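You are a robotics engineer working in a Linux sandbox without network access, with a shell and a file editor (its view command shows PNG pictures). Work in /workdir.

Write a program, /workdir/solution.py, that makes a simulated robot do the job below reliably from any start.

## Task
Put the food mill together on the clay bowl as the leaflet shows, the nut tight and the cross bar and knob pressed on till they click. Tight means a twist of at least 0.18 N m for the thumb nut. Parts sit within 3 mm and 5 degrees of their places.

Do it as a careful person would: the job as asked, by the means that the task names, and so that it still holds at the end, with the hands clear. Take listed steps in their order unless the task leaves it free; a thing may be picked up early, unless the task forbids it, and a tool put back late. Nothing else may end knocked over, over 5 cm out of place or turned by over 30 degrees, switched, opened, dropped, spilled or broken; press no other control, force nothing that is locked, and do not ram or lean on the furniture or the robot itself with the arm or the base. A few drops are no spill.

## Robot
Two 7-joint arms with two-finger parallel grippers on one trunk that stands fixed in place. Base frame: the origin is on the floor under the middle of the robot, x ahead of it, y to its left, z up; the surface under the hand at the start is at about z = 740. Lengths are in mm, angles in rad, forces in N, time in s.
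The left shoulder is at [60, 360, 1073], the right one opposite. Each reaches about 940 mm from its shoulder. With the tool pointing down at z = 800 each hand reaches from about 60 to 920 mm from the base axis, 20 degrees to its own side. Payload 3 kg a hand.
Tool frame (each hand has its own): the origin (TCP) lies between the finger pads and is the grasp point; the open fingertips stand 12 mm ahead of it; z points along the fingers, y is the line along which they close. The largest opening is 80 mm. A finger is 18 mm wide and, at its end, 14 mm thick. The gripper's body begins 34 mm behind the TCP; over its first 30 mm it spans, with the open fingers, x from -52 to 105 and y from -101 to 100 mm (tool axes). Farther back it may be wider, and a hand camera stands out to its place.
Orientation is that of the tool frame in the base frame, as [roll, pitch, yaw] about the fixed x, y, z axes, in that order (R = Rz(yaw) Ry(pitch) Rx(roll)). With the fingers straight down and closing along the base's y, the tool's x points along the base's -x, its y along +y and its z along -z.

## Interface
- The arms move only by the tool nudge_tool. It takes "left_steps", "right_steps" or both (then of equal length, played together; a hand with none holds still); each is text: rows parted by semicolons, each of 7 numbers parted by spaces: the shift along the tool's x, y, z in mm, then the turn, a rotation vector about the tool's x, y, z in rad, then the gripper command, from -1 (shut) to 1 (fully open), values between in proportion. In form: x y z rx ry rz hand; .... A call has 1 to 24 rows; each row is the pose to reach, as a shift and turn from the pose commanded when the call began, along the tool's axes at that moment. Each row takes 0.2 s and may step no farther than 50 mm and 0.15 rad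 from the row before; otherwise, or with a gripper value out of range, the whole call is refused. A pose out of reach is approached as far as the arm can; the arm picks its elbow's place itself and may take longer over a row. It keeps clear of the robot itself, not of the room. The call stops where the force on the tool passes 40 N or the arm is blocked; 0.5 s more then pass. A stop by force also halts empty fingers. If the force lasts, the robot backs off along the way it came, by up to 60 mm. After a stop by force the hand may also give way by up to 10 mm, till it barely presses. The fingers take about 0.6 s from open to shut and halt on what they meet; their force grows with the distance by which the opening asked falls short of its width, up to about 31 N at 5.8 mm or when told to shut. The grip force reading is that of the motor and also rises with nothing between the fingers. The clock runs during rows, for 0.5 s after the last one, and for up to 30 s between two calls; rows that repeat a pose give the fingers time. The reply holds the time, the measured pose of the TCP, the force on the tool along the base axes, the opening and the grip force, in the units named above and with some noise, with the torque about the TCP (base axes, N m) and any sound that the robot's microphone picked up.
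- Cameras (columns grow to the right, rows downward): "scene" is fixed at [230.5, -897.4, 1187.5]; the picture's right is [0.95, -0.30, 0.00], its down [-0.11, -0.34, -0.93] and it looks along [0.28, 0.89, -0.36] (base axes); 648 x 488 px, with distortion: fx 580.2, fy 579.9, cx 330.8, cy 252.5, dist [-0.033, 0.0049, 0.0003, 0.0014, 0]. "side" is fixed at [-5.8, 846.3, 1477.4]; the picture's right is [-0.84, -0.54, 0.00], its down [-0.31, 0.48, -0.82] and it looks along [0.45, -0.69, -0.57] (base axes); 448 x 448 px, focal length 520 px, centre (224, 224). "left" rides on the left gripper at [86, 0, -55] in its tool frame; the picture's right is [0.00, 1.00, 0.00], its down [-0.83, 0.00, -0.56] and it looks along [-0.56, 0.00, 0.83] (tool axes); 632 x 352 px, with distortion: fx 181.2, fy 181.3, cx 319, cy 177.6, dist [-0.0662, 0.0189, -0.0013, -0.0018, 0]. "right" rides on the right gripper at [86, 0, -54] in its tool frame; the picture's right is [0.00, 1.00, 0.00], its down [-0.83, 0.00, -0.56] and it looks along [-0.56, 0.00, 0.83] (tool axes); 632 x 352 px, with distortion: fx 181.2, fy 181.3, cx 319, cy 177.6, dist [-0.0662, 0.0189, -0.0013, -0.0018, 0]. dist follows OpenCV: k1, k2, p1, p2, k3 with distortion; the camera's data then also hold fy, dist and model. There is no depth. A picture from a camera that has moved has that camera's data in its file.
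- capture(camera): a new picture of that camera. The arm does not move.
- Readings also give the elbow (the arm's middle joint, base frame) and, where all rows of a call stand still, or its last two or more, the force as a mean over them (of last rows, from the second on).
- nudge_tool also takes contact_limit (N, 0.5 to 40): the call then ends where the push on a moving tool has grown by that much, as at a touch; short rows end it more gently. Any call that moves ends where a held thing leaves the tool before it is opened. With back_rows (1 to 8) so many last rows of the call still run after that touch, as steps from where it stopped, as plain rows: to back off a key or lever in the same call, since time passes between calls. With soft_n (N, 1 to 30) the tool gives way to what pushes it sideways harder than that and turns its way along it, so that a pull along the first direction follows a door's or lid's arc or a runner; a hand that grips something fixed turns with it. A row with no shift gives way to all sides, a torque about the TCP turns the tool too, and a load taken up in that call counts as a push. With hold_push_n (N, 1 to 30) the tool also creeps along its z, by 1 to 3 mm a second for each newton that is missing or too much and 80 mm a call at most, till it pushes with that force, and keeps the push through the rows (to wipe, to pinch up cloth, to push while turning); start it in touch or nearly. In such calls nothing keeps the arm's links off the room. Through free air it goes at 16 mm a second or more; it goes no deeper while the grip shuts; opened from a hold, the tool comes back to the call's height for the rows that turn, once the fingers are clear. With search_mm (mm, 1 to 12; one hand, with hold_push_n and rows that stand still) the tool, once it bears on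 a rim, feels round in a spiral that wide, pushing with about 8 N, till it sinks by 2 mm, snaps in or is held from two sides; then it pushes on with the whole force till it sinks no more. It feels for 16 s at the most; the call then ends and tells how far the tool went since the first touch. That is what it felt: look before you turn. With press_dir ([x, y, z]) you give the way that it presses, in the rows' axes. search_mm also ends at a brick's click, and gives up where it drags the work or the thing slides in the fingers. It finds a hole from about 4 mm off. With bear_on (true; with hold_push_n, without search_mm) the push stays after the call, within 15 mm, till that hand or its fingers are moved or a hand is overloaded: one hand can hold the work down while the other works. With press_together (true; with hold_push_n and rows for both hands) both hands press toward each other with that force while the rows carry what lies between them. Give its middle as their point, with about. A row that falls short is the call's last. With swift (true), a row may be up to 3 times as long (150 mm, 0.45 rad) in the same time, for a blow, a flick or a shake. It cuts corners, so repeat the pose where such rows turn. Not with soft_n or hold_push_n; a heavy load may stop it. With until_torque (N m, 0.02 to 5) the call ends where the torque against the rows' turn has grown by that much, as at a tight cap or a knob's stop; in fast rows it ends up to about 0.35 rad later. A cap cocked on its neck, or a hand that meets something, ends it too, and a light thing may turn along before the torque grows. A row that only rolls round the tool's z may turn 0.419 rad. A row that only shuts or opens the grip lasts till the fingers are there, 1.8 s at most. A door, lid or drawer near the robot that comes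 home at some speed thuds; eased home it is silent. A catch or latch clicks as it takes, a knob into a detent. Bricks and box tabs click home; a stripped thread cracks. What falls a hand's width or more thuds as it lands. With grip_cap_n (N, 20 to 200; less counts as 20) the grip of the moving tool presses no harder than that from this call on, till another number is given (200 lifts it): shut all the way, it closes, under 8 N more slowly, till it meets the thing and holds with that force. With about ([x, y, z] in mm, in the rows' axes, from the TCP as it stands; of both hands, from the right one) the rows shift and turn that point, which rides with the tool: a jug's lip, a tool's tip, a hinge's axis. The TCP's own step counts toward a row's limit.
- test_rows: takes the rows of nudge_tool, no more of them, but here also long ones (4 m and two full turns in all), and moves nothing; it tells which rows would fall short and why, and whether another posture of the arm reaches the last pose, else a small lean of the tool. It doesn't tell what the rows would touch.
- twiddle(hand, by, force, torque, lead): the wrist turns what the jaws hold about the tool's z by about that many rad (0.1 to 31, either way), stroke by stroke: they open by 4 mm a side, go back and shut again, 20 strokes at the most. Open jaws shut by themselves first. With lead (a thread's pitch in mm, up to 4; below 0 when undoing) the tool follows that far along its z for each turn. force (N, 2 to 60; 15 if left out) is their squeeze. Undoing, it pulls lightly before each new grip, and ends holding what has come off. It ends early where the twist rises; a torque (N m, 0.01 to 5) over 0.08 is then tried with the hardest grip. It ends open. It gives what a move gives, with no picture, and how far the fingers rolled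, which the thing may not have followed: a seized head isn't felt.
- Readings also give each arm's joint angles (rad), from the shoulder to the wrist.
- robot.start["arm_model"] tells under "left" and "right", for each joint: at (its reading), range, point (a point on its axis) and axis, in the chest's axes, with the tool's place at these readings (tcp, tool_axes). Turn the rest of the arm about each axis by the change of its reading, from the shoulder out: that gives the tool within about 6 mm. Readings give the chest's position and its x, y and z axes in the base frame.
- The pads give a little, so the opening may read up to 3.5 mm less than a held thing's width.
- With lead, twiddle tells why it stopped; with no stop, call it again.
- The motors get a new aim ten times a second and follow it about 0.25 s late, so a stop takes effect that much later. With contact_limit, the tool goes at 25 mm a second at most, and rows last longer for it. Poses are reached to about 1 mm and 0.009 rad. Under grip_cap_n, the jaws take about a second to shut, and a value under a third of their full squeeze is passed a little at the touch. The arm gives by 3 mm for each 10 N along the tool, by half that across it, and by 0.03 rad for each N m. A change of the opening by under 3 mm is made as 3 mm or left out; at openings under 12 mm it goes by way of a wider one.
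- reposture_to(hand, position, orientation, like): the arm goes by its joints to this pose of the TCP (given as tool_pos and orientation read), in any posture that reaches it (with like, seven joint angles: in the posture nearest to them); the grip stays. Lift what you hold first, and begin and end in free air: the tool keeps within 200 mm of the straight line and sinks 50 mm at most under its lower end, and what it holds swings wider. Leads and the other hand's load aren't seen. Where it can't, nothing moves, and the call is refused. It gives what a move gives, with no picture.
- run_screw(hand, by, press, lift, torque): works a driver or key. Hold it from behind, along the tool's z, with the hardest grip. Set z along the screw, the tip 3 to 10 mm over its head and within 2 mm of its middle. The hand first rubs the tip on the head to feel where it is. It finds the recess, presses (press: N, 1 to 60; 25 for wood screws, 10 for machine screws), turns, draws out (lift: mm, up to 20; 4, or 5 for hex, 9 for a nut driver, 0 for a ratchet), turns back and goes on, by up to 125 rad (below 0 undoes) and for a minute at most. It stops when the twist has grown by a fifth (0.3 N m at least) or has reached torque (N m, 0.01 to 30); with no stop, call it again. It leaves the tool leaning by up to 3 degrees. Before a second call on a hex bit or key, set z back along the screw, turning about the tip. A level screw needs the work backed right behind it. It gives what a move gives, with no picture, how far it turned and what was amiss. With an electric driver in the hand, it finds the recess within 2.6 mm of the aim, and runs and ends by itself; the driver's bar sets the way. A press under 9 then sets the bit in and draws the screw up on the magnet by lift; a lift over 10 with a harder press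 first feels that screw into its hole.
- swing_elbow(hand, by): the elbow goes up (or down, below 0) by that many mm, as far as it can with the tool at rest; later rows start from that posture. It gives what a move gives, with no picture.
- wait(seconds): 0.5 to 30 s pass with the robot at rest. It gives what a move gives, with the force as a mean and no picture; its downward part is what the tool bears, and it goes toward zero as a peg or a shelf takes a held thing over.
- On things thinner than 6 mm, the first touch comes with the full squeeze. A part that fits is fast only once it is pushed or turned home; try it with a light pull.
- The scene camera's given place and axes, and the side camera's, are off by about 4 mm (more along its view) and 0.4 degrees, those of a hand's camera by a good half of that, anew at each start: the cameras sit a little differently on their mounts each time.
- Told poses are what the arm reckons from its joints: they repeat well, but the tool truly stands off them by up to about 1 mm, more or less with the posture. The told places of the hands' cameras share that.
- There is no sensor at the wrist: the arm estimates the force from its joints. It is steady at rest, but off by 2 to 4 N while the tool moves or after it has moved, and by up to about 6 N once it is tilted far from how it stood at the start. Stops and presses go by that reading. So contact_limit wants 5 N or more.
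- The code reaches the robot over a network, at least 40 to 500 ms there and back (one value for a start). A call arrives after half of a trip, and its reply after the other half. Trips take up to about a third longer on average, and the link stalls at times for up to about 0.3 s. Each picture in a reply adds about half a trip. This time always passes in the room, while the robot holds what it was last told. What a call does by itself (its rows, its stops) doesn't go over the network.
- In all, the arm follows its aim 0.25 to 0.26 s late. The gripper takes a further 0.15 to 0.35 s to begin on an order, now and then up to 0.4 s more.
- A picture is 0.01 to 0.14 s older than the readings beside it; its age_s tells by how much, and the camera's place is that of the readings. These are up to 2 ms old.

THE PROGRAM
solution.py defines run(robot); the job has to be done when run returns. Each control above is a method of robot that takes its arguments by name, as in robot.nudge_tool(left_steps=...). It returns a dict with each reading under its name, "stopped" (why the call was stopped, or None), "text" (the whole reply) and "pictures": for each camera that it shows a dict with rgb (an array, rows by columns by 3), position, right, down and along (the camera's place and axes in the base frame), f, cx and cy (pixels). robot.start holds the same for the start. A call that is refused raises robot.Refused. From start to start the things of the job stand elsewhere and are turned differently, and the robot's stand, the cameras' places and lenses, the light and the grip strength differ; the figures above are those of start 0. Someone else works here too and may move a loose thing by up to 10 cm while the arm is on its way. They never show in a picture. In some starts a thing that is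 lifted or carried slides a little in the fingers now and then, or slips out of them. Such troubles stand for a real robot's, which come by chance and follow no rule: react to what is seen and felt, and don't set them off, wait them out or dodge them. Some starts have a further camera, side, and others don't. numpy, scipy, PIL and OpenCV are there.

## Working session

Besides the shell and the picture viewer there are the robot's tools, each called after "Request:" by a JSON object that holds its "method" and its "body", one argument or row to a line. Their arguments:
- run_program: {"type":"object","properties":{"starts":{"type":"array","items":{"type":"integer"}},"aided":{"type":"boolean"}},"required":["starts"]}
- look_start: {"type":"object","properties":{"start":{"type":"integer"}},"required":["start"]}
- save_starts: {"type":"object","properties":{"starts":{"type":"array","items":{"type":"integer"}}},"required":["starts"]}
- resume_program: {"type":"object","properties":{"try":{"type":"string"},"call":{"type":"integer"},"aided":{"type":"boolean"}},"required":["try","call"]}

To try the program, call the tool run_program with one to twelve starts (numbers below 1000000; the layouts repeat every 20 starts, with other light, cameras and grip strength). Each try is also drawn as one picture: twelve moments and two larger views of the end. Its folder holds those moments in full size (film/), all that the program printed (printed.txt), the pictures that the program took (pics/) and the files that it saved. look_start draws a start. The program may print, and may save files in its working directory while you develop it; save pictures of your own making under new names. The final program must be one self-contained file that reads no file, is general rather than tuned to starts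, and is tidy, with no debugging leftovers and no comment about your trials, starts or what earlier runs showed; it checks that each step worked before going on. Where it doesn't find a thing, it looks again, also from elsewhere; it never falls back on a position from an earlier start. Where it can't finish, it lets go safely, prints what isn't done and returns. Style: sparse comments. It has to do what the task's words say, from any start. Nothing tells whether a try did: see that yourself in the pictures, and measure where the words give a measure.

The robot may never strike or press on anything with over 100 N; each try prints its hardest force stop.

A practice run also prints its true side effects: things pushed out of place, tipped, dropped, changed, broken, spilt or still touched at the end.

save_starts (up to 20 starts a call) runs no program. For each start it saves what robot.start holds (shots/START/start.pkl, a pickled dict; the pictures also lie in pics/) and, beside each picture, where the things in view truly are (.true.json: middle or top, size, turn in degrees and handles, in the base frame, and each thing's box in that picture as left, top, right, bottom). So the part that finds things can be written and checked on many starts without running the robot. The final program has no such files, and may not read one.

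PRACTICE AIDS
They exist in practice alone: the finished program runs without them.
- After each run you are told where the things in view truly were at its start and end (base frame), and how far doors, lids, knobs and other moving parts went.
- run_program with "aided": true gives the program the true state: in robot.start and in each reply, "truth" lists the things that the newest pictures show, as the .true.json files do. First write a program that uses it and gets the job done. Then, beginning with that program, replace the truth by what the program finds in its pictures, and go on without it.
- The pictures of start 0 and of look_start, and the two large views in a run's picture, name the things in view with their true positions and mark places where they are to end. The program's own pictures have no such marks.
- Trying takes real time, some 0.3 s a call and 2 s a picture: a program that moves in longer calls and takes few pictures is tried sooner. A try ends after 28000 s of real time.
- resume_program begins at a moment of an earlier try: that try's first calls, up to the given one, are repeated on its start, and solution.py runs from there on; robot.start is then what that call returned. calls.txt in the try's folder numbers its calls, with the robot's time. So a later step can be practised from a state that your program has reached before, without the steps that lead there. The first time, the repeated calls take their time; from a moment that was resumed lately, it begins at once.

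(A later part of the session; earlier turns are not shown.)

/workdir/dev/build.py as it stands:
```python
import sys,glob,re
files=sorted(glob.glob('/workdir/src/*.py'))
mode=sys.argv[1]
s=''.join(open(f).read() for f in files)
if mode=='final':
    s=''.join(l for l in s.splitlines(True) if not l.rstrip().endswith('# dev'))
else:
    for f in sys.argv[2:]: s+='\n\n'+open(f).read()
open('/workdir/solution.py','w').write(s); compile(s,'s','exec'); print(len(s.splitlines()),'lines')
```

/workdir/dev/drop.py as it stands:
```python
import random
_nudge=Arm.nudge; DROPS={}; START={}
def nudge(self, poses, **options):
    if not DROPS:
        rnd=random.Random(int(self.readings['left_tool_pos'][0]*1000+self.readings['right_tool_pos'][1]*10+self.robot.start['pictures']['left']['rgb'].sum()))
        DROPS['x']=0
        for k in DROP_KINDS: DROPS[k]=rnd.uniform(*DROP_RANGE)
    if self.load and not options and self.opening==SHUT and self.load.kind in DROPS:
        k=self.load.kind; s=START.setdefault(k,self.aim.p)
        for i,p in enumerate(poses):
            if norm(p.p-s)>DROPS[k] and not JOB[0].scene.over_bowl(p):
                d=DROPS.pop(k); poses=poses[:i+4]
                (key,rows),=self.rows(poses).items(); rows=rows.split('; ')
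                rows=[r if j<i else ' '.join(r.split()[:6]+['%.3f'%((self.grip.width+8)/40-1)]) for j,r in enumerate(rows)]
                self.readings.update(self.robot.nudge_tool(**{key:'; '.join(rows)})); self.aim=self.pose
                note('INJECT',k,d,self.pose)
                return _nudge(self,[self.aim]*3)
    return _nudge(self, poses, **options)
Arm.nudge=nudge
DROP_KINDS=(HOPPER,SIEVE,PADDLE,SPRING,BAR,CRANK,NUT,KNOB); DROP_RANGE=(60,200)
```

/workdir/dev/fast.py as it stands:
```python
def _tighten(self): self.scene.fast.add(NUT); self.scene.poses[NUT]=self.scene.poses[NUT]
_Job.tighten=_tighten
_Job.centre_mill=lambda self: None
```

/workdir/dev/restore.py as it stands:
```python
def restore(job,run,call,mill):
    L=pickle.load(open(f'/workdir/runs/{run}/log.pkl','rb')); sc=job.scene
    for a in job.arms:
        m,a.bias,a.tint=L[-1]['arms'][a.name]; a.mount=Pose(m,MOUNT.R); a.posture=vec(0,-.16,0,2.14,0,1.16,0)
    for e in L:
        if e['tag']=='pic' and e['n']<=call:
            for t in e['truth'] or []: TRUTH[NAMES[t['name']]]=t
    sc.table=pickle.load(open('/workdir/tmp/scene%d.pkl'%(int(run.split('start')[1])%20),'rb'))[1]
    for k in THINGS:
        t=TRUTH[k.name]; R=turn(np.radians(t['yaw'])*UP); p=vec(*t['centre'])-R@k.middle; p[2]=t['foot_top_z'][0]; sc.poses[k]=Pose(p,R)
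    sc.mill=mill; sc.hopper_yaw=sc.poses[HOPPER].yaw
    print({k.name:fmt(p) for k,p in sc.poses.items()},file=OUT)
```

```bash
cd /workdir && cut -c1-190 runs/047_start66/log.txt
```

```text
{'bowl': '(638.0 16.0 740.0 y-89.0 t0.0,0.0)', 'hopper': '(636.5 17.6 791.0 y105.0 t0.0,0.0)', 'board': '(502.0 -238.0 740.0 y-85.0 t0.0,0.0)', 'leaflet': '(948.2 -333.0 740.0 y-87.0 t0.0,0.
      .  757.9 #1 r n7 (643.9 -5.5 923.1 y105.4 t0.0,0.0) err 1.0 0.003 gap 23.1 F[0.9, -0.1, -2.2] E1285/-11  
      .  761.2 #2 r n12 (564.7 1.6 958.9 y96.7 t5.4,-42.9) err 0.5 0.006 gap 23.1 F[0.2, -2.4, 1.4] E1294/-44  
      .  764.6 #3 r n13 (499.7 -0.3 1049.7 y89.5 t-0.2,-57.3) err 0.5 0.007 gap 23.1 F[1.1, -2.4, 2.5] E1101/-187  
      .  768.9 #4 l n18 (488.1 364.1 1074.0 y45.0 t31.3,30.5) err 0.3 0.007 gap 37.4 F[-0.8, -0.8, 0.1] E1380/1  
      .  773.1 #5 l n18 (500.7 106.9 1126.7 y90.3 t0.2,57.3) err 0.4 0.004 gap 37.4 F[2.1, 0.6, -0.8] E1396/57  
      .  774.2 #6 l n2 (500.1 61.8 1125.8 y90.2 t0.3,57.3) err 1.0 0.004 gap 37.4 F[1.3, -0.2, 1.4] E1395/59  
      .  775.3 #7 l n2 (500.2 47.7 1126.0 y90.1 t0.4,57.3) err 0.8 0.005 gap 37.4 F[1.1, 0.1, 1.2] E1394/59  
      .  776.4 #8 l n2 (500.6 46.4 1126.4 y89.8 t0.0,-57.3) err 1.0 0.005 gap 37.4 F[1.8, -1.6, 0.3] E1394/60  
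      .  777.5 #9 l n2 (500.9 47.6 1126.6 y89.5 t-0.2,-57.3) err 0.7 0.002 gap 37.4 F[1.8, -0.3, 0.9] E1394/60  
 777.5 #9 grasp bar (500.2 17.3 1126.7 y89.5 t-0.2,-57.3)  TRUE(640.0 18.0 909 y-75 t179)
      .  779.9 #10 l n9 (499.4 17.3 1126.9 y89.6 t-0.2,-57.3) err 0.8 0.002 gap 37.4 F[1.4, 0.1, 1.0] E1393/61 {'contact_limit': 7} 
      .  781.4 #11 l n2 (499.8 18.0 1126.9 y89.7 t-0.2,-57.3) err 0.9 0.004 gap 23.1 F[2.1, 0.8, 0.9] E1393/61 {'grip_cap_n': 200} 
      .  782.9 #12 r n2 (499.7 0.0 1049.6 y89.9 t-0.1,-57.3) err 0.5 0.002 gap 37.1 F[-1.6, -3.0, 4.2] E1101/-187  
      .  784.8 #13 r n6 (499.0 -90.3 1049.5 y89.8 t-0.2,-57.3) err 1.2 0.004 gap 37.1 F[-0.9, -0.2, 4.6] E1129/-168  
 787.3 #14 elbow right [168.90 -399.90 1378.00] 
      .  792.0 #15 r n20 (494.1 -358.5 1050.1 y45.1 t-26.0,-26.0) err 1.5 0.004 gap 37.1 F[0.6, 0.1, 1.0] E1324/-71  
      .  796.7 #16 r n20 (361.7 -540.6 1075.4 y0.1 t9.6,0.1) err 1.8 0.003 gap 37.1 F[2.8, 1.4, 0.1] E1278/-110  
      .  798.8 #17 l n7 (499.7 17.5 1176.8 y89.5 t-0.2,-57.3) err 0.6 0.001 gap 23.1 F[0.1, -0.3, -0.9] E1397/45  
      .  803.9 #18 l n20 (509.4 50.5 996.8 y55.3 t32.1,45.7) err 0.8 0.003 gap 23.1 F[0.2, -0.4, -1.6] E1328/0  
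      .  808.7 #19 l n21 (523.4 126.1 1009.6 y-26.2 t37.1,-18.8) err 0.9 0.006 gap 23.1 F[-0.8, -0.9, -1.9] E1303/-5  
      .  813.4 #20 l n20 (525.6 196.8 949.8 y-103.3 t-4.4,-16.5) err 0.9 0.006 gap 23.1 F[-1.2, 0.9, -1.7] E1385/0  
      .  818.3 #21 l n21 (521.2 237.8 787.4 y-149.9 t0.3,0.1) err 1.6 0.005 gap 23.1 F[-1.1, -0.8, -1.1] E1332/-3  
 818.3 #22 hold bar (-55.3 0.0 12.3 y180.0 t-0.2,-0.0) [0.72 (-54.7 -0.4 13.1 y-179.5 t-0.8,0.1)] [0.77 (-54.2 -0.6 13.2 y-179.5 t-0.4,-1.1)] 
      .  820.0 #23 l n2 (520.8 237.4 770.2 y-149.9 t-0.9,0.8) err 1.2 0.008 gap 23.1 F[-0.6, -0.4, -0.7] E1322/-4  
      .  823.2 #24 l n12 (520.7 237.4 753.3 y-149.9 t-0.7,0.8) err 3.9 0.008 gap 23.1 F[-1.2, -0.3, -0.2] E1312/-3 {'contact_limit': 6} ["stopped in row 12 (left hand): the force on the tool
      .  824.5 #25 l n2 (520.7 237.4 753.3 y-149.9 t-0.7,0.8) err 1.1 0.008 gap 37.1 F[0.0, -0.6, 0.5] E1312/-3  
      .  826.1 #26 l n4 (520.4 238.3 798.0 y-149.8 t-0.7,0.8) err 1.0 0.006 gap 37.1 F[0.0, -1.9, 0.3] E1339/-3  
      .  830.1 #27 l n16 (496.1 358.1 864.9 y-102.1 t-1.3,-2.7) err 0.5 0.006 gap 37.1 F[-0.3, -0.9, -1.2] E1382/-0  
      .  834.2 #28 l n17 (429.4 476.3 864.7 y-44.1 t4.6,-4.9) err 0.5 0.003 gap 37.1 F[-0.2, -2.5, -0.5] E1391/0  
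      .  838.3 #29 l n17 (359.8 540.3 1075.0 y0.2 t9.6,0.1) err 0.4 0.005 gap 37.1 F[-1.6, -0.9, -0.6] E1388/0  
 838.3 #29 options bar 173 [[3.50 left] [3.50 left]] 
      .  844.1 #31 l n21 (490.8 179.5 837.7 y29.7 t0.1,0.2) err 1.7 0.006 gap 37.1 F[-0.5, -0.5, 0.4] E1362/-1  
      .  846.0 #33 l n4 (456.6 240.5 838.2 y29.8 t0.2,0.2) err 0.9 0.006 gap 37.1 F[-1.5, -1.2, -0.1] E1377/-1  
      .  847.9 #35 l n4 (474.6 210.2 798.1 y29.7 t0.1,0.2) err 0.5 0.006 gap 37.1 F[-0.1, 0.1, -0.8] E1351/-1  
 847.9 #36 search bar 1.13 (473.4 209.7 740.1 y29.7 t0.3,-0.0)  TRUE(474.0 210.0 740 y-150 t0)
      .  849.5 #37 l n2 (473.4 209.6 782.5 y29.5 t0.6,-0.0) err 0.7 0.007 gap 37.1 F[-2.0, -1.1, 0.6] E1342/-2  
      .  850.6 #38 l n2 (472.8 209.5 784.1 y29.8 t0.2,0.2) err 1.3 0.005 gap 37.1 F[0.4, -0.3, -0.6] E1343/-2  
      .  851.7 #39 l n2 (473.9 209.8 782.2 y29.8 t0.3,-0.3) err 1.0 0.005 gap 37.1 F[-1.4, -0.3, 0.0] E1342/-2  
 851.7 #39 grasp bar (473.4 209.7 753.1 y29.7 t0.3,-0.0)  TRUE(474.0 210.0 740 y-150 t0)
      .  854.2 #40 l n9 (473.6 209.7 753.6 y29.8 t0.2,-0.3) err 0.5 0.006 gap 37.1 F[-0.5, -0.7, -0.9] E1324/-2 {'contact_limit': 7} 
      .  855.7 #41 l n2 (473.4 209.6 753.5 y29.8 t0.2,-0.3) err 0.4 0.006 gap 23.5 F[-0.6, -0.9, -0.9] E1324/-2 {'grip_cap_n': 200} 
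      .  857.4 #42 l n5 (473.2 209.8 778.5 y29.8 t0.2,-0.3) err 0.5 0.006 gap 23.5 F[-1.2, -0.4, -2.7] E1340/-2  
      .  861.6 #43 l n16 (542.5 125.6 913.3 y-18.8 t-0.0,-0.3) err 0.8 0.005 gap 23.5 F[-1.0, -1.0, -0.8] E1365/-2  
      .  865.5 #44 l n16 (606.2 8.9 931.1 y-74.9 t-0.3,-0.1) err 0.9 0.005 gap 23.5 F[-1.1, -0.4, 0.0] E1307/-14  
      .  867.6 #46 l n5 (668.2 25.6 931.1 y-74.9 t-0.3,-0.1) err 0.8 0.005 gap 23.5 F[-0.8, -1.5, -1.6] E1276/-15  
      .  869.4 #48 l n4 (637.6 17.4 923.1 y-74.9 t-0.3,-0.1) err 0.7 0.005 gap 23.5 F[0.4, -0.8, -1.7] E1290/-14  
 869.4 #49 hold bar (0.1 0.0 13.5 y0.0 t0.1,-0.0) [0.69 (-0.9 0.0 13.9 y0.1 t-0.1,-0.1)] [0.69 (-1.0 -0.0 14.0 y0.1 t0.0,-1.4)] 
 869.4 #49 mill hopper 0.77 (638.6 18.3 791.8 y105.1 t0.0,-0.1)  TRUE(637.9 18.0 791 y105 t0)
 869.4 #49 refine paddle 0.69 (639.5 18.6 797.9 y105.3 t-0.0,0.0)  TRUE(639.0 18.0 797 y105 t0)
 869.4 #49 seat bar (639.0 18.5 861.8 y-74.9 t0.0,0.0) (638.7 19.3 875.7 y-74.8 t-0.1,-0.2)  TRUE(638.0 16.0 909 y105 t0)
      .  871.9 #50 l n2 (638.0 19.6 923.9 y-74.9 t-0.3,-0.1) err 0.8 0.005 gap 23.5 F[-0.2, -0.5, -0.4] E1291/-14  
      .  873.0 #51 l n2 (638.2 19.6 910.2 y-74.9 t-0.2,-0.2) err 0.8 0.003 gap 23.5 F[0.0, 0.0, 0.8] E1286/-14  
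      .  874.1 #52 l n2 (638.8 19.1 909.4 y-74.5 t-0.2,-0.1) err 0.4 0.006 gap 23.5 F[0.1, -1.1, -0.6] E1285/-14  
      .  875.2 #53 l n2 (638.5 19.2 910.2 y-75.0 t0.2,-0.4) err 0.5 0.007 gap 23.5 F[-0.1, -1.3, 0.0] E1284/-15  
      .  879.9 #54 l n20 (639.2 19.3 876.3 y-74.9 t-0.4,-0.1) err 2.1 0.006 gap 23.5 F[-2.4, -0.8, 4.3] E1270/-17 {'contact_limit': 9} 
 879.9 #54 down bar [0.00 0.00 0.00] 0.57  TRUE(638.0 16.0 909 y105 t0)
      .  882.1 #55 l n10 (639.2 19.5 874.9 y-75.0 t-0.4,-0.1) err 11.6 0.007 gap 23.5 F[-1.6, -0.7, 0.9] E1270/-16 {'contact_limit': 14} ['heard: snap', "stopped in row 8 (left hand): the fo
 882.1 #55 press 14 heard: snap (639.2 19.5 874.9 y-75.0 t-0.4,-0.1) 
      .  883.6 #56 l n2 (639.2 19.5 874.9 y-74.9 t-0.4,-0.1) err 0.5 0.006 gap 36.7 F[-1.1, -0.9, 1.1] E1270/-16  
      .  885.0 #57 l n4 (638.8 19.5 920.0 y-75.0 t-0.4,-0.1) err 0.4 0.007 gap 36.7 F[-0.7, 0.5, 1.2] E1289/-14  
      .  886.6 #58 l n4 (672.0 28.1 950.4 y-74.6 t-0.4,-0.3) err 1.0 0.006 gap 36.7 F[-0.7, -0.3, -0.5] E1281/-14  
      .  888.5 #60 l n4 (605.2 9.5 951.2 y-74.6 t-0.4,-0.3) err 0.4 0.006 gap 36.7 F[0.0, -0.1, -0.3] E1315/-12  
 888.5 #61 mill hopper 0.49 (639.6 19.2 791.5 y104.8 t0.0,0.1)  TRUE(638.9 19.0 791 y105 t0)
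 888.5 #61 inspect bar 0.58 1.43 (640.0 19.4 861.5 y-75.2 t0.0,0.0) (639.4 19.2 860.6 y-75.0 t-1.2,-0.6)  TRUE(639.0 19.0 861 y105 t0)
      .  894.8 #62 l n23 (359.2 539.9 1074.9 y-0.2 t9.6,-0.0) err 0.8 0.004 gap 36.7 F[-0.7, -1.2, -0.4] E1385/-2  
```

View /workdir/runs/047_start66/film.png

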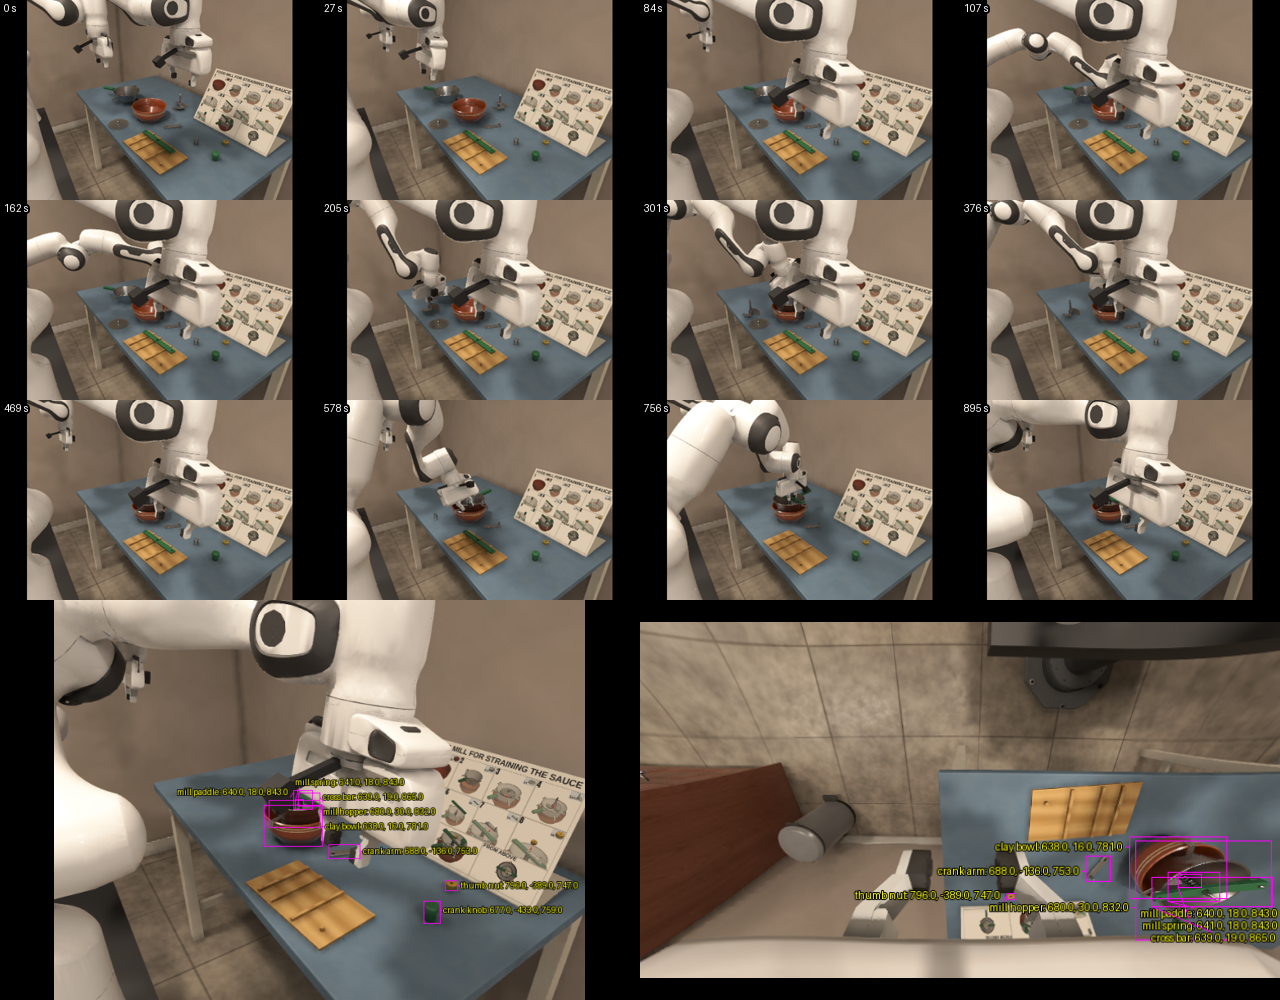

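```bash
cd /workdir
python3 dev/build.py dev dev/hooks.py dev/drop.py dev/fast.py
```

```text
2043 lines
```

Request:
{"method": "run_program", "body": {
  "starts": [80,81,82,83,84],
  "aided": true
}}

```text
start 80: the program ran to its end; ended at 753 s after 284 calls; force stops 0; side effects: none; picture: runs/048_start80/film.png
truly, at the start (base frame, mm): clay bowl middle [462.0, 95.0, 781.0], turned -90.0 degrees; mill hopper middle [576.0, 420.0, 780.0], turned -176.0 degrees; sieve disc middle [353.0, 308.0, 750.0], turned -17.0 degrees; mill paddle middle [580.0, -110.0, 786.0], turned -90.0 degrees; mill spring middle [275.0, -260.0, 757.0], turned 86.0 degrees; crank arm middle [664.0, -91.0, 753.0], turned -77.0 degrees; cross bar middle [468.0, -207.0, 759.0], turned -96.0 degrees; thumb nut middle [551.0, -404.0, 747.0], turned 120.0 degrees; crank knob middle [618.0, -319.0, 759.0], turned -21.0 degrees; wide drying board middle [426.0, -223.0, 748.0], turned -96.0 degrees; instruction leaflet middle [826.0, -194.0, 873.0], turned -90.0 degrees
truly, at the end (base frame, mm): clay bowl middle [462.0, 95.0, 781.0], turned -90.0 degrees; mill hopper middle [421.0, 83.0, 832.0], turned -74.0 degrees; sieve disc middle [390.0, 305.0, 751.0], turned 53.0 degrees; mill paddle middle [580.0, -110.0, 786.0], turned -90.0 degrees; mill spring middle [275.0, -260.0, 757.0], turned 86.0 degrees; crank arm middle [664.0, -91.0, 753.0], turned -77.0 degrees; cross bar middle [468.0, -207.0, 759.0], turned -96.0 degrees; thumb nut middle [551.0, -404.0, 747.0], turned 120.0 degrees; crank knob middle [618.0, -319.0, 759.0], turned -21.0 degrees
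Trying again: the hopper slipped out of the fingers.
Trying again: the sieve slipped out of the fingers.
Trying again: the fingers missed the sieve.
Trying again: the fingers missed the sieve.
Trying again: the fingers missed the sieve.
Stopped because the fingers missed the sieve. Not done: fit the sieve, fit the paddle, fit the spring, fit the bar, fit the crank, fit the nut, fit the knob, tighten the nut, centre the mill.
cpu 236

start 81: the program ran to its end; ended at 1300 s after 655 calls; force stops 0; side effects: none; picture: runs/048_start81/film.png
truly, at the start (base frame, mm): clay bowl middle [524.0, 185.0, 781.0], turned -94.0 degrees; mill hopper middle [593.0, 486.0, 780.0], turned -148.0 degrees; sieve disc middle [330.0, 330.0, 750.0], turned -91.0 degrees; mill paddle middle [551.0, -16.0, 786.0], turned 107.0 degrees; mill spring middle [335.0, 148.0, 757.0], turned -89.0 degrees; crank arm middle [301.0, 210.0, 753.0], turned -26.0 degrees; cross bar middle [415.0, -85.0, 759.0], turned -97.0 degrees; thumb nut middle [638.0, -147.0, 747.0], turned 99.0 degrees; crank knob middle [550.0, -222.0, 759.0], turned 24.0 degrees; instruction leaflet middle [820.0, -144.0, 873.0], turned -89.0 degrees; wide drying board middle [373.0, -100.0, 748.0], turned -97.0 degrees
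truly, at the end (base frame, mm): clay bowl middle [524.0, 185.0, 781.0], turned -94.0 degrees; mill hopper middle [564.0, 198.0, 832.0], turned 105.0 degrees; sieve disc middle [522.0, 188.0, 805.0], turned 21.0 degrees; mill paddle middle [521.0, 188.0, 843.0], turned 105.0 degrees; mill spring middle [521.0, 189.0, 843.0], turned -168.0 degrees; crank arm middle [513.0, 221.0, 884.0], turned 105.0 degrees; cross bar middle [522.0, 188.0, 865.0], turned -75.0 degrees; thumb nut middle [522.0, 188.0, 893.0], turned 23.0 degrees; crank knob middle [550.0, -222.0, 759.0], turned 24.0 degrees
Trying again: the hopper slipped out of the fingers.
Trying again: the sieve slipped out of the fingers.
Trying again: the paddle slipped out of the fingers.
Trying again: the spring slipped out of the fingers.
Trying again: the bar slipped out of the fingers.
Trying again: the crank slipped out of the fingers.
Trying again: the nut slipped out of the fingers.
Trying again: the nut is fast but sits askew.
Trying again: the nut is fast but sits askew.
Trying again: the nut is fast but sits askew.
Stopped because the nut is fast but sits askew. Not done: fit the knob, centre the mill.
cpu 284

start 82: the program ran to its end; ended at 730 s after 342 calls; force stops 0; side effects: none; picture: runs/048_start82/film.png
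truly, at the start (base frame, mm): clay bowl middle [533.0, 32.0, 781.0], turned -88.0 degrees; mill hopper middle [698.0, 329.0, 780.0], turned -163.0 degrees; sieve disc middle [342.0, 299.0, 750.0], turned 175.0 degrees; mill paddle middle [348.0, 7.0, 786.0], turned 25.0 degrees; mill spring middle [420.0, -395.0, 757.0], turned -95.0 degrees; crank arm middle [676.0, -19.0, 753.0], turned 95.0 degrees; cross bar middle [437.0, -202.0, 759.0], turned -88.0 degrees; thumb nut middle [537.0, -308.0, 747.0], turned 138.0 degrees; crank knob middle [326.0, -454.0, 759.0], turned -103.0 degrees; instruction leaflet middle [747.0, -328.0, 873.0], turned -100.0 degrees; wide drying board middle [398.0, -223.0, 748.0], turned -88.0 degrees
truly, at the end (base frame, mm): 
Trying again: the crank slipped out of the fingers.
Trying again: the hopper slipped out of the fingers.
Trying again: the sieve slipped out of the fingers.
Trying again: something is in the way to the sieve.
Trying again: the paddle slipped out of the fingers.
Trying again: the spring slipped out of the fingers.
Trying again: the right arm did not reach its aim.
Trying again: the right arm did not reach its aim.
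Trying again: the right arm did not reach its aim.
Stopped because the right arm did not reach its aim. Not done: fit the spring, fit the bar, fit the crank, fit the nut, fit the knob, tighten the nut, centre the mill.
cpu 214

start 83: the program ran to its end; ended at 1003 s after 371 calls; force stops 0; side effects: none; picture: runs/048_start83/film.png
truly, at the start (base frame, mm): clay bowl middle [700.0, 130.0, 781.0], turned -90.0 degrees; mill hopper middle [940.0, 394.0, 780.0], turned -7.0 degrees; sieve disc middle [655.0, 341.0, 750.0], turned -85.0 degrees; mill paddle middle [752.0, -49.0, 786.0], turned -170.0 degrees; mill spring middle [462.0, -268.0, 757.0], turned 15.0 degrees; crank arm middle [526.0, 209.0, 753.0], turned 11.0 degrees; cross bar middle [615.0, -158.0, 759.0], turned -89.0 degrees; thumb nut middle [850.0, -220.0, 747.0], turned 159.0 degrees; crank knob middle [695.0, -212.0, 759.0], turned 27.0 degrees; wide drying board middle [576.0, -179.0, 748.0], turned -89.0 degrees
truly, at the end (base frame, mm): clay bowl middle [700.0, 130.0, 781.0], turned -90.0 degrees; mill hopper middle [659.0, 118.0, 832.0], turned -75.0 degrees; sieve disc middle [665.0, 462.0, 750.0], turned -127.0 degrees; mill paddle middle [844.0, 0.0, 762.0], turned 25.0 degrees; mill spring middle [462.0, -268.0, 757.0], turned 15.0 degrees; crank arm middle [526.0, 209.0, 753.0], turned 11.0 degrees; cross bar middle [615.0, -158.0, 759.0], turned -89.0 degrees; thumb nut middle [850.0, -220.0, 747.0], turned 159.0 degrees; crank knob middle [695.0, -212.0, 759.0], turned 27.0 degrees
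Trying again: the hopper slipped out of the fingers.
Trying again: the sieve slipped out of the fingers.
Trying again: the paddle slipped out of the fingers.
Trying again: the paddle was not found.
Trying again: the paddle was not found.
Trying again: the paddle was not found.
Stopped because the paddle was not found. Not done: fit the paddle, fit the spring, fit the bar, fit the crank, fit the nut, fit the knob, tighten the nut, centre the mill.
cpu 381

start 84: the program ran to its end; ended at 1631 s after 711 calls; force stops 0; side effects: none; picture: runs/048_start84/film.png
truly, at the start (base frame, mm): clay bowl middle [690.0, 176.0, 781.0], turned -177.0 degrees; mill hopper middle [731.0, 445.0, 780.0], turned -72.0 degrees; sieve disc middle [497.0, 131.0, 750.0], turned -60.0 degrees; mill paddle middle [659.0, -418.0, 786.0], turned -152.0 degrees; mill spring middle [403.0, -75.0, 750.0], turned 103.0 degrees; crank arm middle [627.0, -311.0, 753.0], turned 171.0 degrees; cross bar middle [546.0, -108.0, 759.0], turned -84.0 degrees; thumb nut middle [727.0, -77.0, 747.0], turned -8.0 degrees; crank knob middle [660.0, -183.0, 759.0], turned -136.0 degrees; instruction leaflet middle [875.0, -150.0, 873.0], turned -90.0 degrees; wide drying board middle [509.0, -132.0, 748.0], turned -84.0 degrees
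truly, at the end (base frame, mm): clay bowl middle [690.0, 175.0, 781.0], turned -177.0 degrees; mill hopper middle [652.0, 184.0, 832.0], turned -106.0 degrees; sieve disc middle [694.0, 173.0, 805.0], turned -163.0 degrees; mill paddle middle [693.0, 172.0, 843.0], turned 72.0 degrees; mill spring middle [694.0, 172.0, 843.0], turned -123.0 degrees; crank arm middle [684.0, 139.0, 884.0], turned -105.0 degrees; cross bar middle [693.0, 172.0, 865.0], turned -106.0 degrees; thumb nut middle [693.0, 172.0, 893.0], turned -85.0 degrees; crank knob middle [659.0, -184.0, 759.0], turned -137.0 degrees
Trying again: the hopper slipped out of the fingers.
Trying again: the sieve slipped out of the fingers.
Trying again: the paddle slipped out of the fingers.
Trying again: the spring slipped out of the fingers.
Trying again: the bar slipped out of the fingers.
Trying again: the crank slipped out of the fingers.
Trying again: the crank slipped out of the fingers.
Trying again: the nut slipped out of the fingers.
Trying again: the nut slipped out of the fingers.
Trying again: the nut is fast but sits askew.
Trying again: the nut is fast but sits askew.
Trying again: the nut is fast but sits askew.
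Stopped because the nut is fast but sits askew. Not done: fit the knob, centre the mill.
cpu 294
```

```bash
cd /workdir && grep -v '^      \.' runs/048_start80/log.txt | sed -n '12,60p' | grep -v 'search \(board\|leaflet\|bar\|knob\|nut\|crank\|spring\|paddle\)' | cut -c1-200; grep -A4 'grasp sieve' runs/048_start80/log.txt | cut -c1-200 | head -30
```

```text
  44.2 #21 yaws [[9.50 285] [9.70 270] [10.00 300] [12.90 90]] 
  44.2 #22 options hopper 34 [[2.50 left] [2.70 left]] 
 102.4 #31 search hopper 1.08 (579.3 377.9 741.5 y-176.4 t0.2,-0.3)  TRUE(579.0 377.6 740 y-176 t0)
 105.7 #33 grasp hopper (584.4 299.6 798.1 y-176.4 t1.6,-22.8)  TRUE(579.0 377.6 740 y-176 t0)
 115.8 #37 INJECT hopper 125.72 (569.5 207.6 900.6 y-127.8 t18.1,-13.9)  TRUE(579.0 377.6 740 y-176 t0)
 117.5 #38 TROUBLE the hopper slipped out of the fingers 
 117.5 #38 SLIP hopper (507.7 256.0 843.8 y-127.9 t0.2,-0.0)  TRUE(579.0 377.6 740 y-176 t0)
 133.1 #46 search hopper 1.04 (522.5 270.0 741.4 y-135.0 t-0.2,0.1)  TRUE(523.1 270.9 740 y-135 t0)
 133.1 #46 options hopper 26 [[2.40 left] [2.70 left]] 
 148.2 #54 search hopper 1.12 (522.4 270.9 741.5 y-135.0 t0.4,-0.1)  TRUE(523.1 270.9 740 y-135 t0)
 153.8 #58 grasp hopper (578.0 215.5 798.0 y-135.0 t16.3,-16.0)  TRUE(523.1 270.9 740 y-135 t0)
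 157.9 #60 lift hopper [12.99 7.50 0.00] -0.69 2.70  TRUE(523.1 270.9 740 y-135 t0)
 172.1 #68 hold hopper (-0.2 -49.4 83.0 y0.0 t0.0,22.6) [0.58 (-0.1 -48.1 83.5 y-0.7 t-0.1,23.3)] [0.63 (0.1 -47.8 83.5 y0.4 t0.1,23.4)] 
 172.1 #68 search bowl 0.91 (462.3 93.9 741.0 y0.0 t0.2,0.2)  TRUE(462.0 95.0 740 y-90 t0)
 172.1 #68 seat hopper (462.5 94.1 792.0 y-75.0 t0.0,0.0) (537.4 114.7 848.7 y-74.6 t22.5,6.3)  TRUE(335.1 59.0 840 y-75 t1)
 183.4 #73 down hopper [0.00 0.00 0.00] 0.53  TRUE(335.1 59.0 840 y-75 t1)
 190.7 #79 inspect hopper 0.64 1.49 (462.5 94.1 792.0 y-75.0 t0.0,0.0) (462.2 93.7 792.7 y-74.3 t0.1,0.1)  TRUE(461.9 94.7 791 y-74 t0)
 190.7 #79 options sieve 133 [[4.20 right] [4.20 right]] 
 210.8 #88 search sieve 1.05 (352.2 307.8 740.6 y0.0 t0.2,0.0)  TRUE(353.0 308.0 740 y-17 t0)
 213.7 #90 grasp sieve (352.3 307.8 758.1 y0.1 t0.2,0.0)  TRUE(353.0 308.0 740 y-17 t0)
 223.5 #94 INJECT sieve 190.97 (448.3 163.6 920.5 y28.1 t0.1,0.1)  TRUE(353.0 308.0 740 y-17 t0)
 225.2 #95 TROUBLE the sieve slipped out of the fingers 
 225.2 #95 SLIP sieve (448.5 163.8 902.5 y28.1 t0.2,0.2)  TRUE(353.0 308.0 740 y-17 t0)
 230.6 #100 mill hopper 0.57 (461.1 93.7 791.6 y-73.9 t0.2,0.2)  TRUE(461.9 94.7 791 y-74 t0)
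 230.6 #100 inspect sieve 0.21 -0.04 (461.1 93.7 794.6 y31.1 t0.0,0.0) (460.3 92.1 794.3 y31.1 t0.2,-0.2)  TRUE(385.0 317.0 716 y53 t160)
 238.9 #106 mill hopper 0.50 (460.6 93.7 791.8 y-74.0 t0.5,0.2)  TRUE(461.9 94.7 791 y-74 t0)
 238.9 #106 inspect sieve 0.21 -0.08 (460.6 93.7 794.8 y31.0 t0.0,0.0) (460.1 92.6 793.7 y31.0 t-0.2,-0.3)  TRUE(385.0 316.0 716 y53 t160)
 291.8 #128 mill hopper 0.45 (460.6 92.2 791.3 y-74.2 t-0.2,0.1)  TRUE(461.9 94.7 791 y-74 t0)
 291.8 #128 search sieve 0.48 (387.9 315.1 741.7 y0.0 t-0.2,0.1)  TRUE(386.0 313.0 716 y53 t160)
 342.4 #137 elbow left [-21.00 307.20 1384.90] 
 364.6 #146 elbow right [252.10 -284.90 1325.80] 
 373.8 #150 mill hopper 0.55 (460.3 93.5 790.3 y-74.3 t0.2,-0.0)  TRUE(461.9 94.7 791 y-74 t0)
 373.8 #150 search sieve 0.79 (387.2 305.9 757.8 y0.0 t5.3,-17.2)  TRUE(388.0 308.0 716 y53 t160)
 213.7 #90 grasp sieve (352.3 307.8 758.1 y0.1 t0.2,0.0)  TRUE(353.0 308.0 740 y-17 t0)
      .  216.3 #91 r n9 (351.9 307.4 758.5 y0.2 t0.2,0.0) err 0.7 0.001 gap 24.8 F[-0.3, -1.1, 0.9] E1166/-11 {'contact_limit': 7} 
      .  217.8 #92 r n2 (351.9 307.4 758.5 y0.2 t0.2,0.0) err 0.7 0.001 gap 11.2 F[-0.1, -1.5, 0.8] E1166/-11 {'grip_cap_n': 200} 
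      .  219.6 #93 r n5 (351.9 307.8 783.4 y0.2 t0.2,0.0) err 0.5 0.001 gap 11.2 F[-1.3, 0.4, 0.3] E1182/-10  
 223.5 #94 INJECT sieve 190.97 (448.3 163.6 920.5 y28.1 t0.1,0.1)  TRUE(353.0 308.0 740 y-17 t0)
--
 419.1 #161 grasp sieve (391.8 297.3 773.8 y-74.9 t6.3,-17.8)  TRUE(389.0 305.0 716 y53 t160)
      .  421.6 #162 l n9 (391.6 297.0 774.5 y-74.9 t6.5,-17.9) err 0.7 0.004 gap 25.2 F[0.2, -1.7, 0.3] E1357/-2 {'contact_limit': 7} 
      .  423.0 #163 l n2 (391.6 297.1 774.3 y-74.9 t6.5,-17.9) err 0.5 0.004 gap 0.0 F[0.2, -1.7, -0.2] E1357/-1 {'grip_cap_n': 200} 
 423.0 #163 TROUBLE the fingers missed the sieve 
      .  424.5 #164 l n2 (391.5 297.1 774.3 y-74.9 t6.5,-17.9) err 0.6 0.004 gap 30.1 F[0.3, -1.8, -0.1] E1357/-1  
--
 519.8 #198 grasp sieve (393.7 297.6 773.1 y-45.1 t8.7,-16.4)  TRUE(390.0 305.0 717 y53 t160)
      .  522.4 #199 l n9 (394.7 297.2 773.0 y-45.0 t8.8,-16.4) err 1.1 0.002 gap 24.8 F[-0.6, -2.7, 1.3] E1340/-17 {'contact_limit': 7} 
      .  523.9 #200 l n2 (394.2 297.6 773.3 y-45.0 t8.8,-16.4) err 0.6 0.002 gap 0.0 F[-1.1, -2.1, 0.9] E1341/-17 {'grip_cap_n': 200} 
 523.9 #200 TROUBLE the fingers missed the sieve 
      .  525.5 #201 l n2 (394.1 297.6 773.3 y-45.0 t8.8,-16.4) err 0.5 0.002 gap 30.1 F[-1.1, -2.1, 0.9] E1341/-17  
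--
 628.3 #237 grasp sieve (394.2 297.4 774.2 y-104.9 t10.3,-17.0)  TRUE(390.0 305.0 717 y53 t160)
      .  630.9 #238 l n9 (394.3 296.6 774.3 y-105.0 t10.4,-16.9) err 0.8 0.002 gap 25.2 F[1.4, -3.4, 1.9] E1347/-10 {'contact_limit': 7} 
      .  632.5 #239 l n2 (394.2 296.7 774.3 y-105.0 t10.4,-16.9) err 0.7 0.002 gap 0.0 F[1.4, -3.4, 2.0] E1347/-10 {'grip_cap_n': 200} 
 632.5 #239 TROUBLE the fingers missed the sieve 
      .  634.0 #240 l n2 (394.2 296.7 774.3 y-105.0 t10.4,-16.9) err 0.7 0.002 gap 30.1 F[1.4, -3.3, 2.0] E1347/-10  
--
 738.4 #278 grasp sieve (394.3 297.9 773.8 y-75.0 t9.8,-16.8)  TRUE(390.0 305.0 717 y53 t160)
      .  740.9 #279 l n9 (394.7 298.1 773.6 y-75.0 t9.8,-16.8) err 0.5 0.001 gap 25.5 F[1.1, -0.5, 0.0] E1329/-28 {'contact_limit': 7} 
      .  742.5 #280 l n2 (394.7 298.0 773.6 y-75.0 t9.8,-16.8) err 0.4 0.001 gap 0.0 F[1.0, -0.7, 0.1] E1329/-28 {'grip_cap_n': 200} 
 742.5 #280 TROUBLE the fingers missed the sieve 
      .  744.0 #281 l n2 (394.7 298.0 773.6 y-75.0 t9.8,-16.8) err 0.4 0.001 gap 30.1 F[1.0, -0.7, 0.1] E1329/-28  
```

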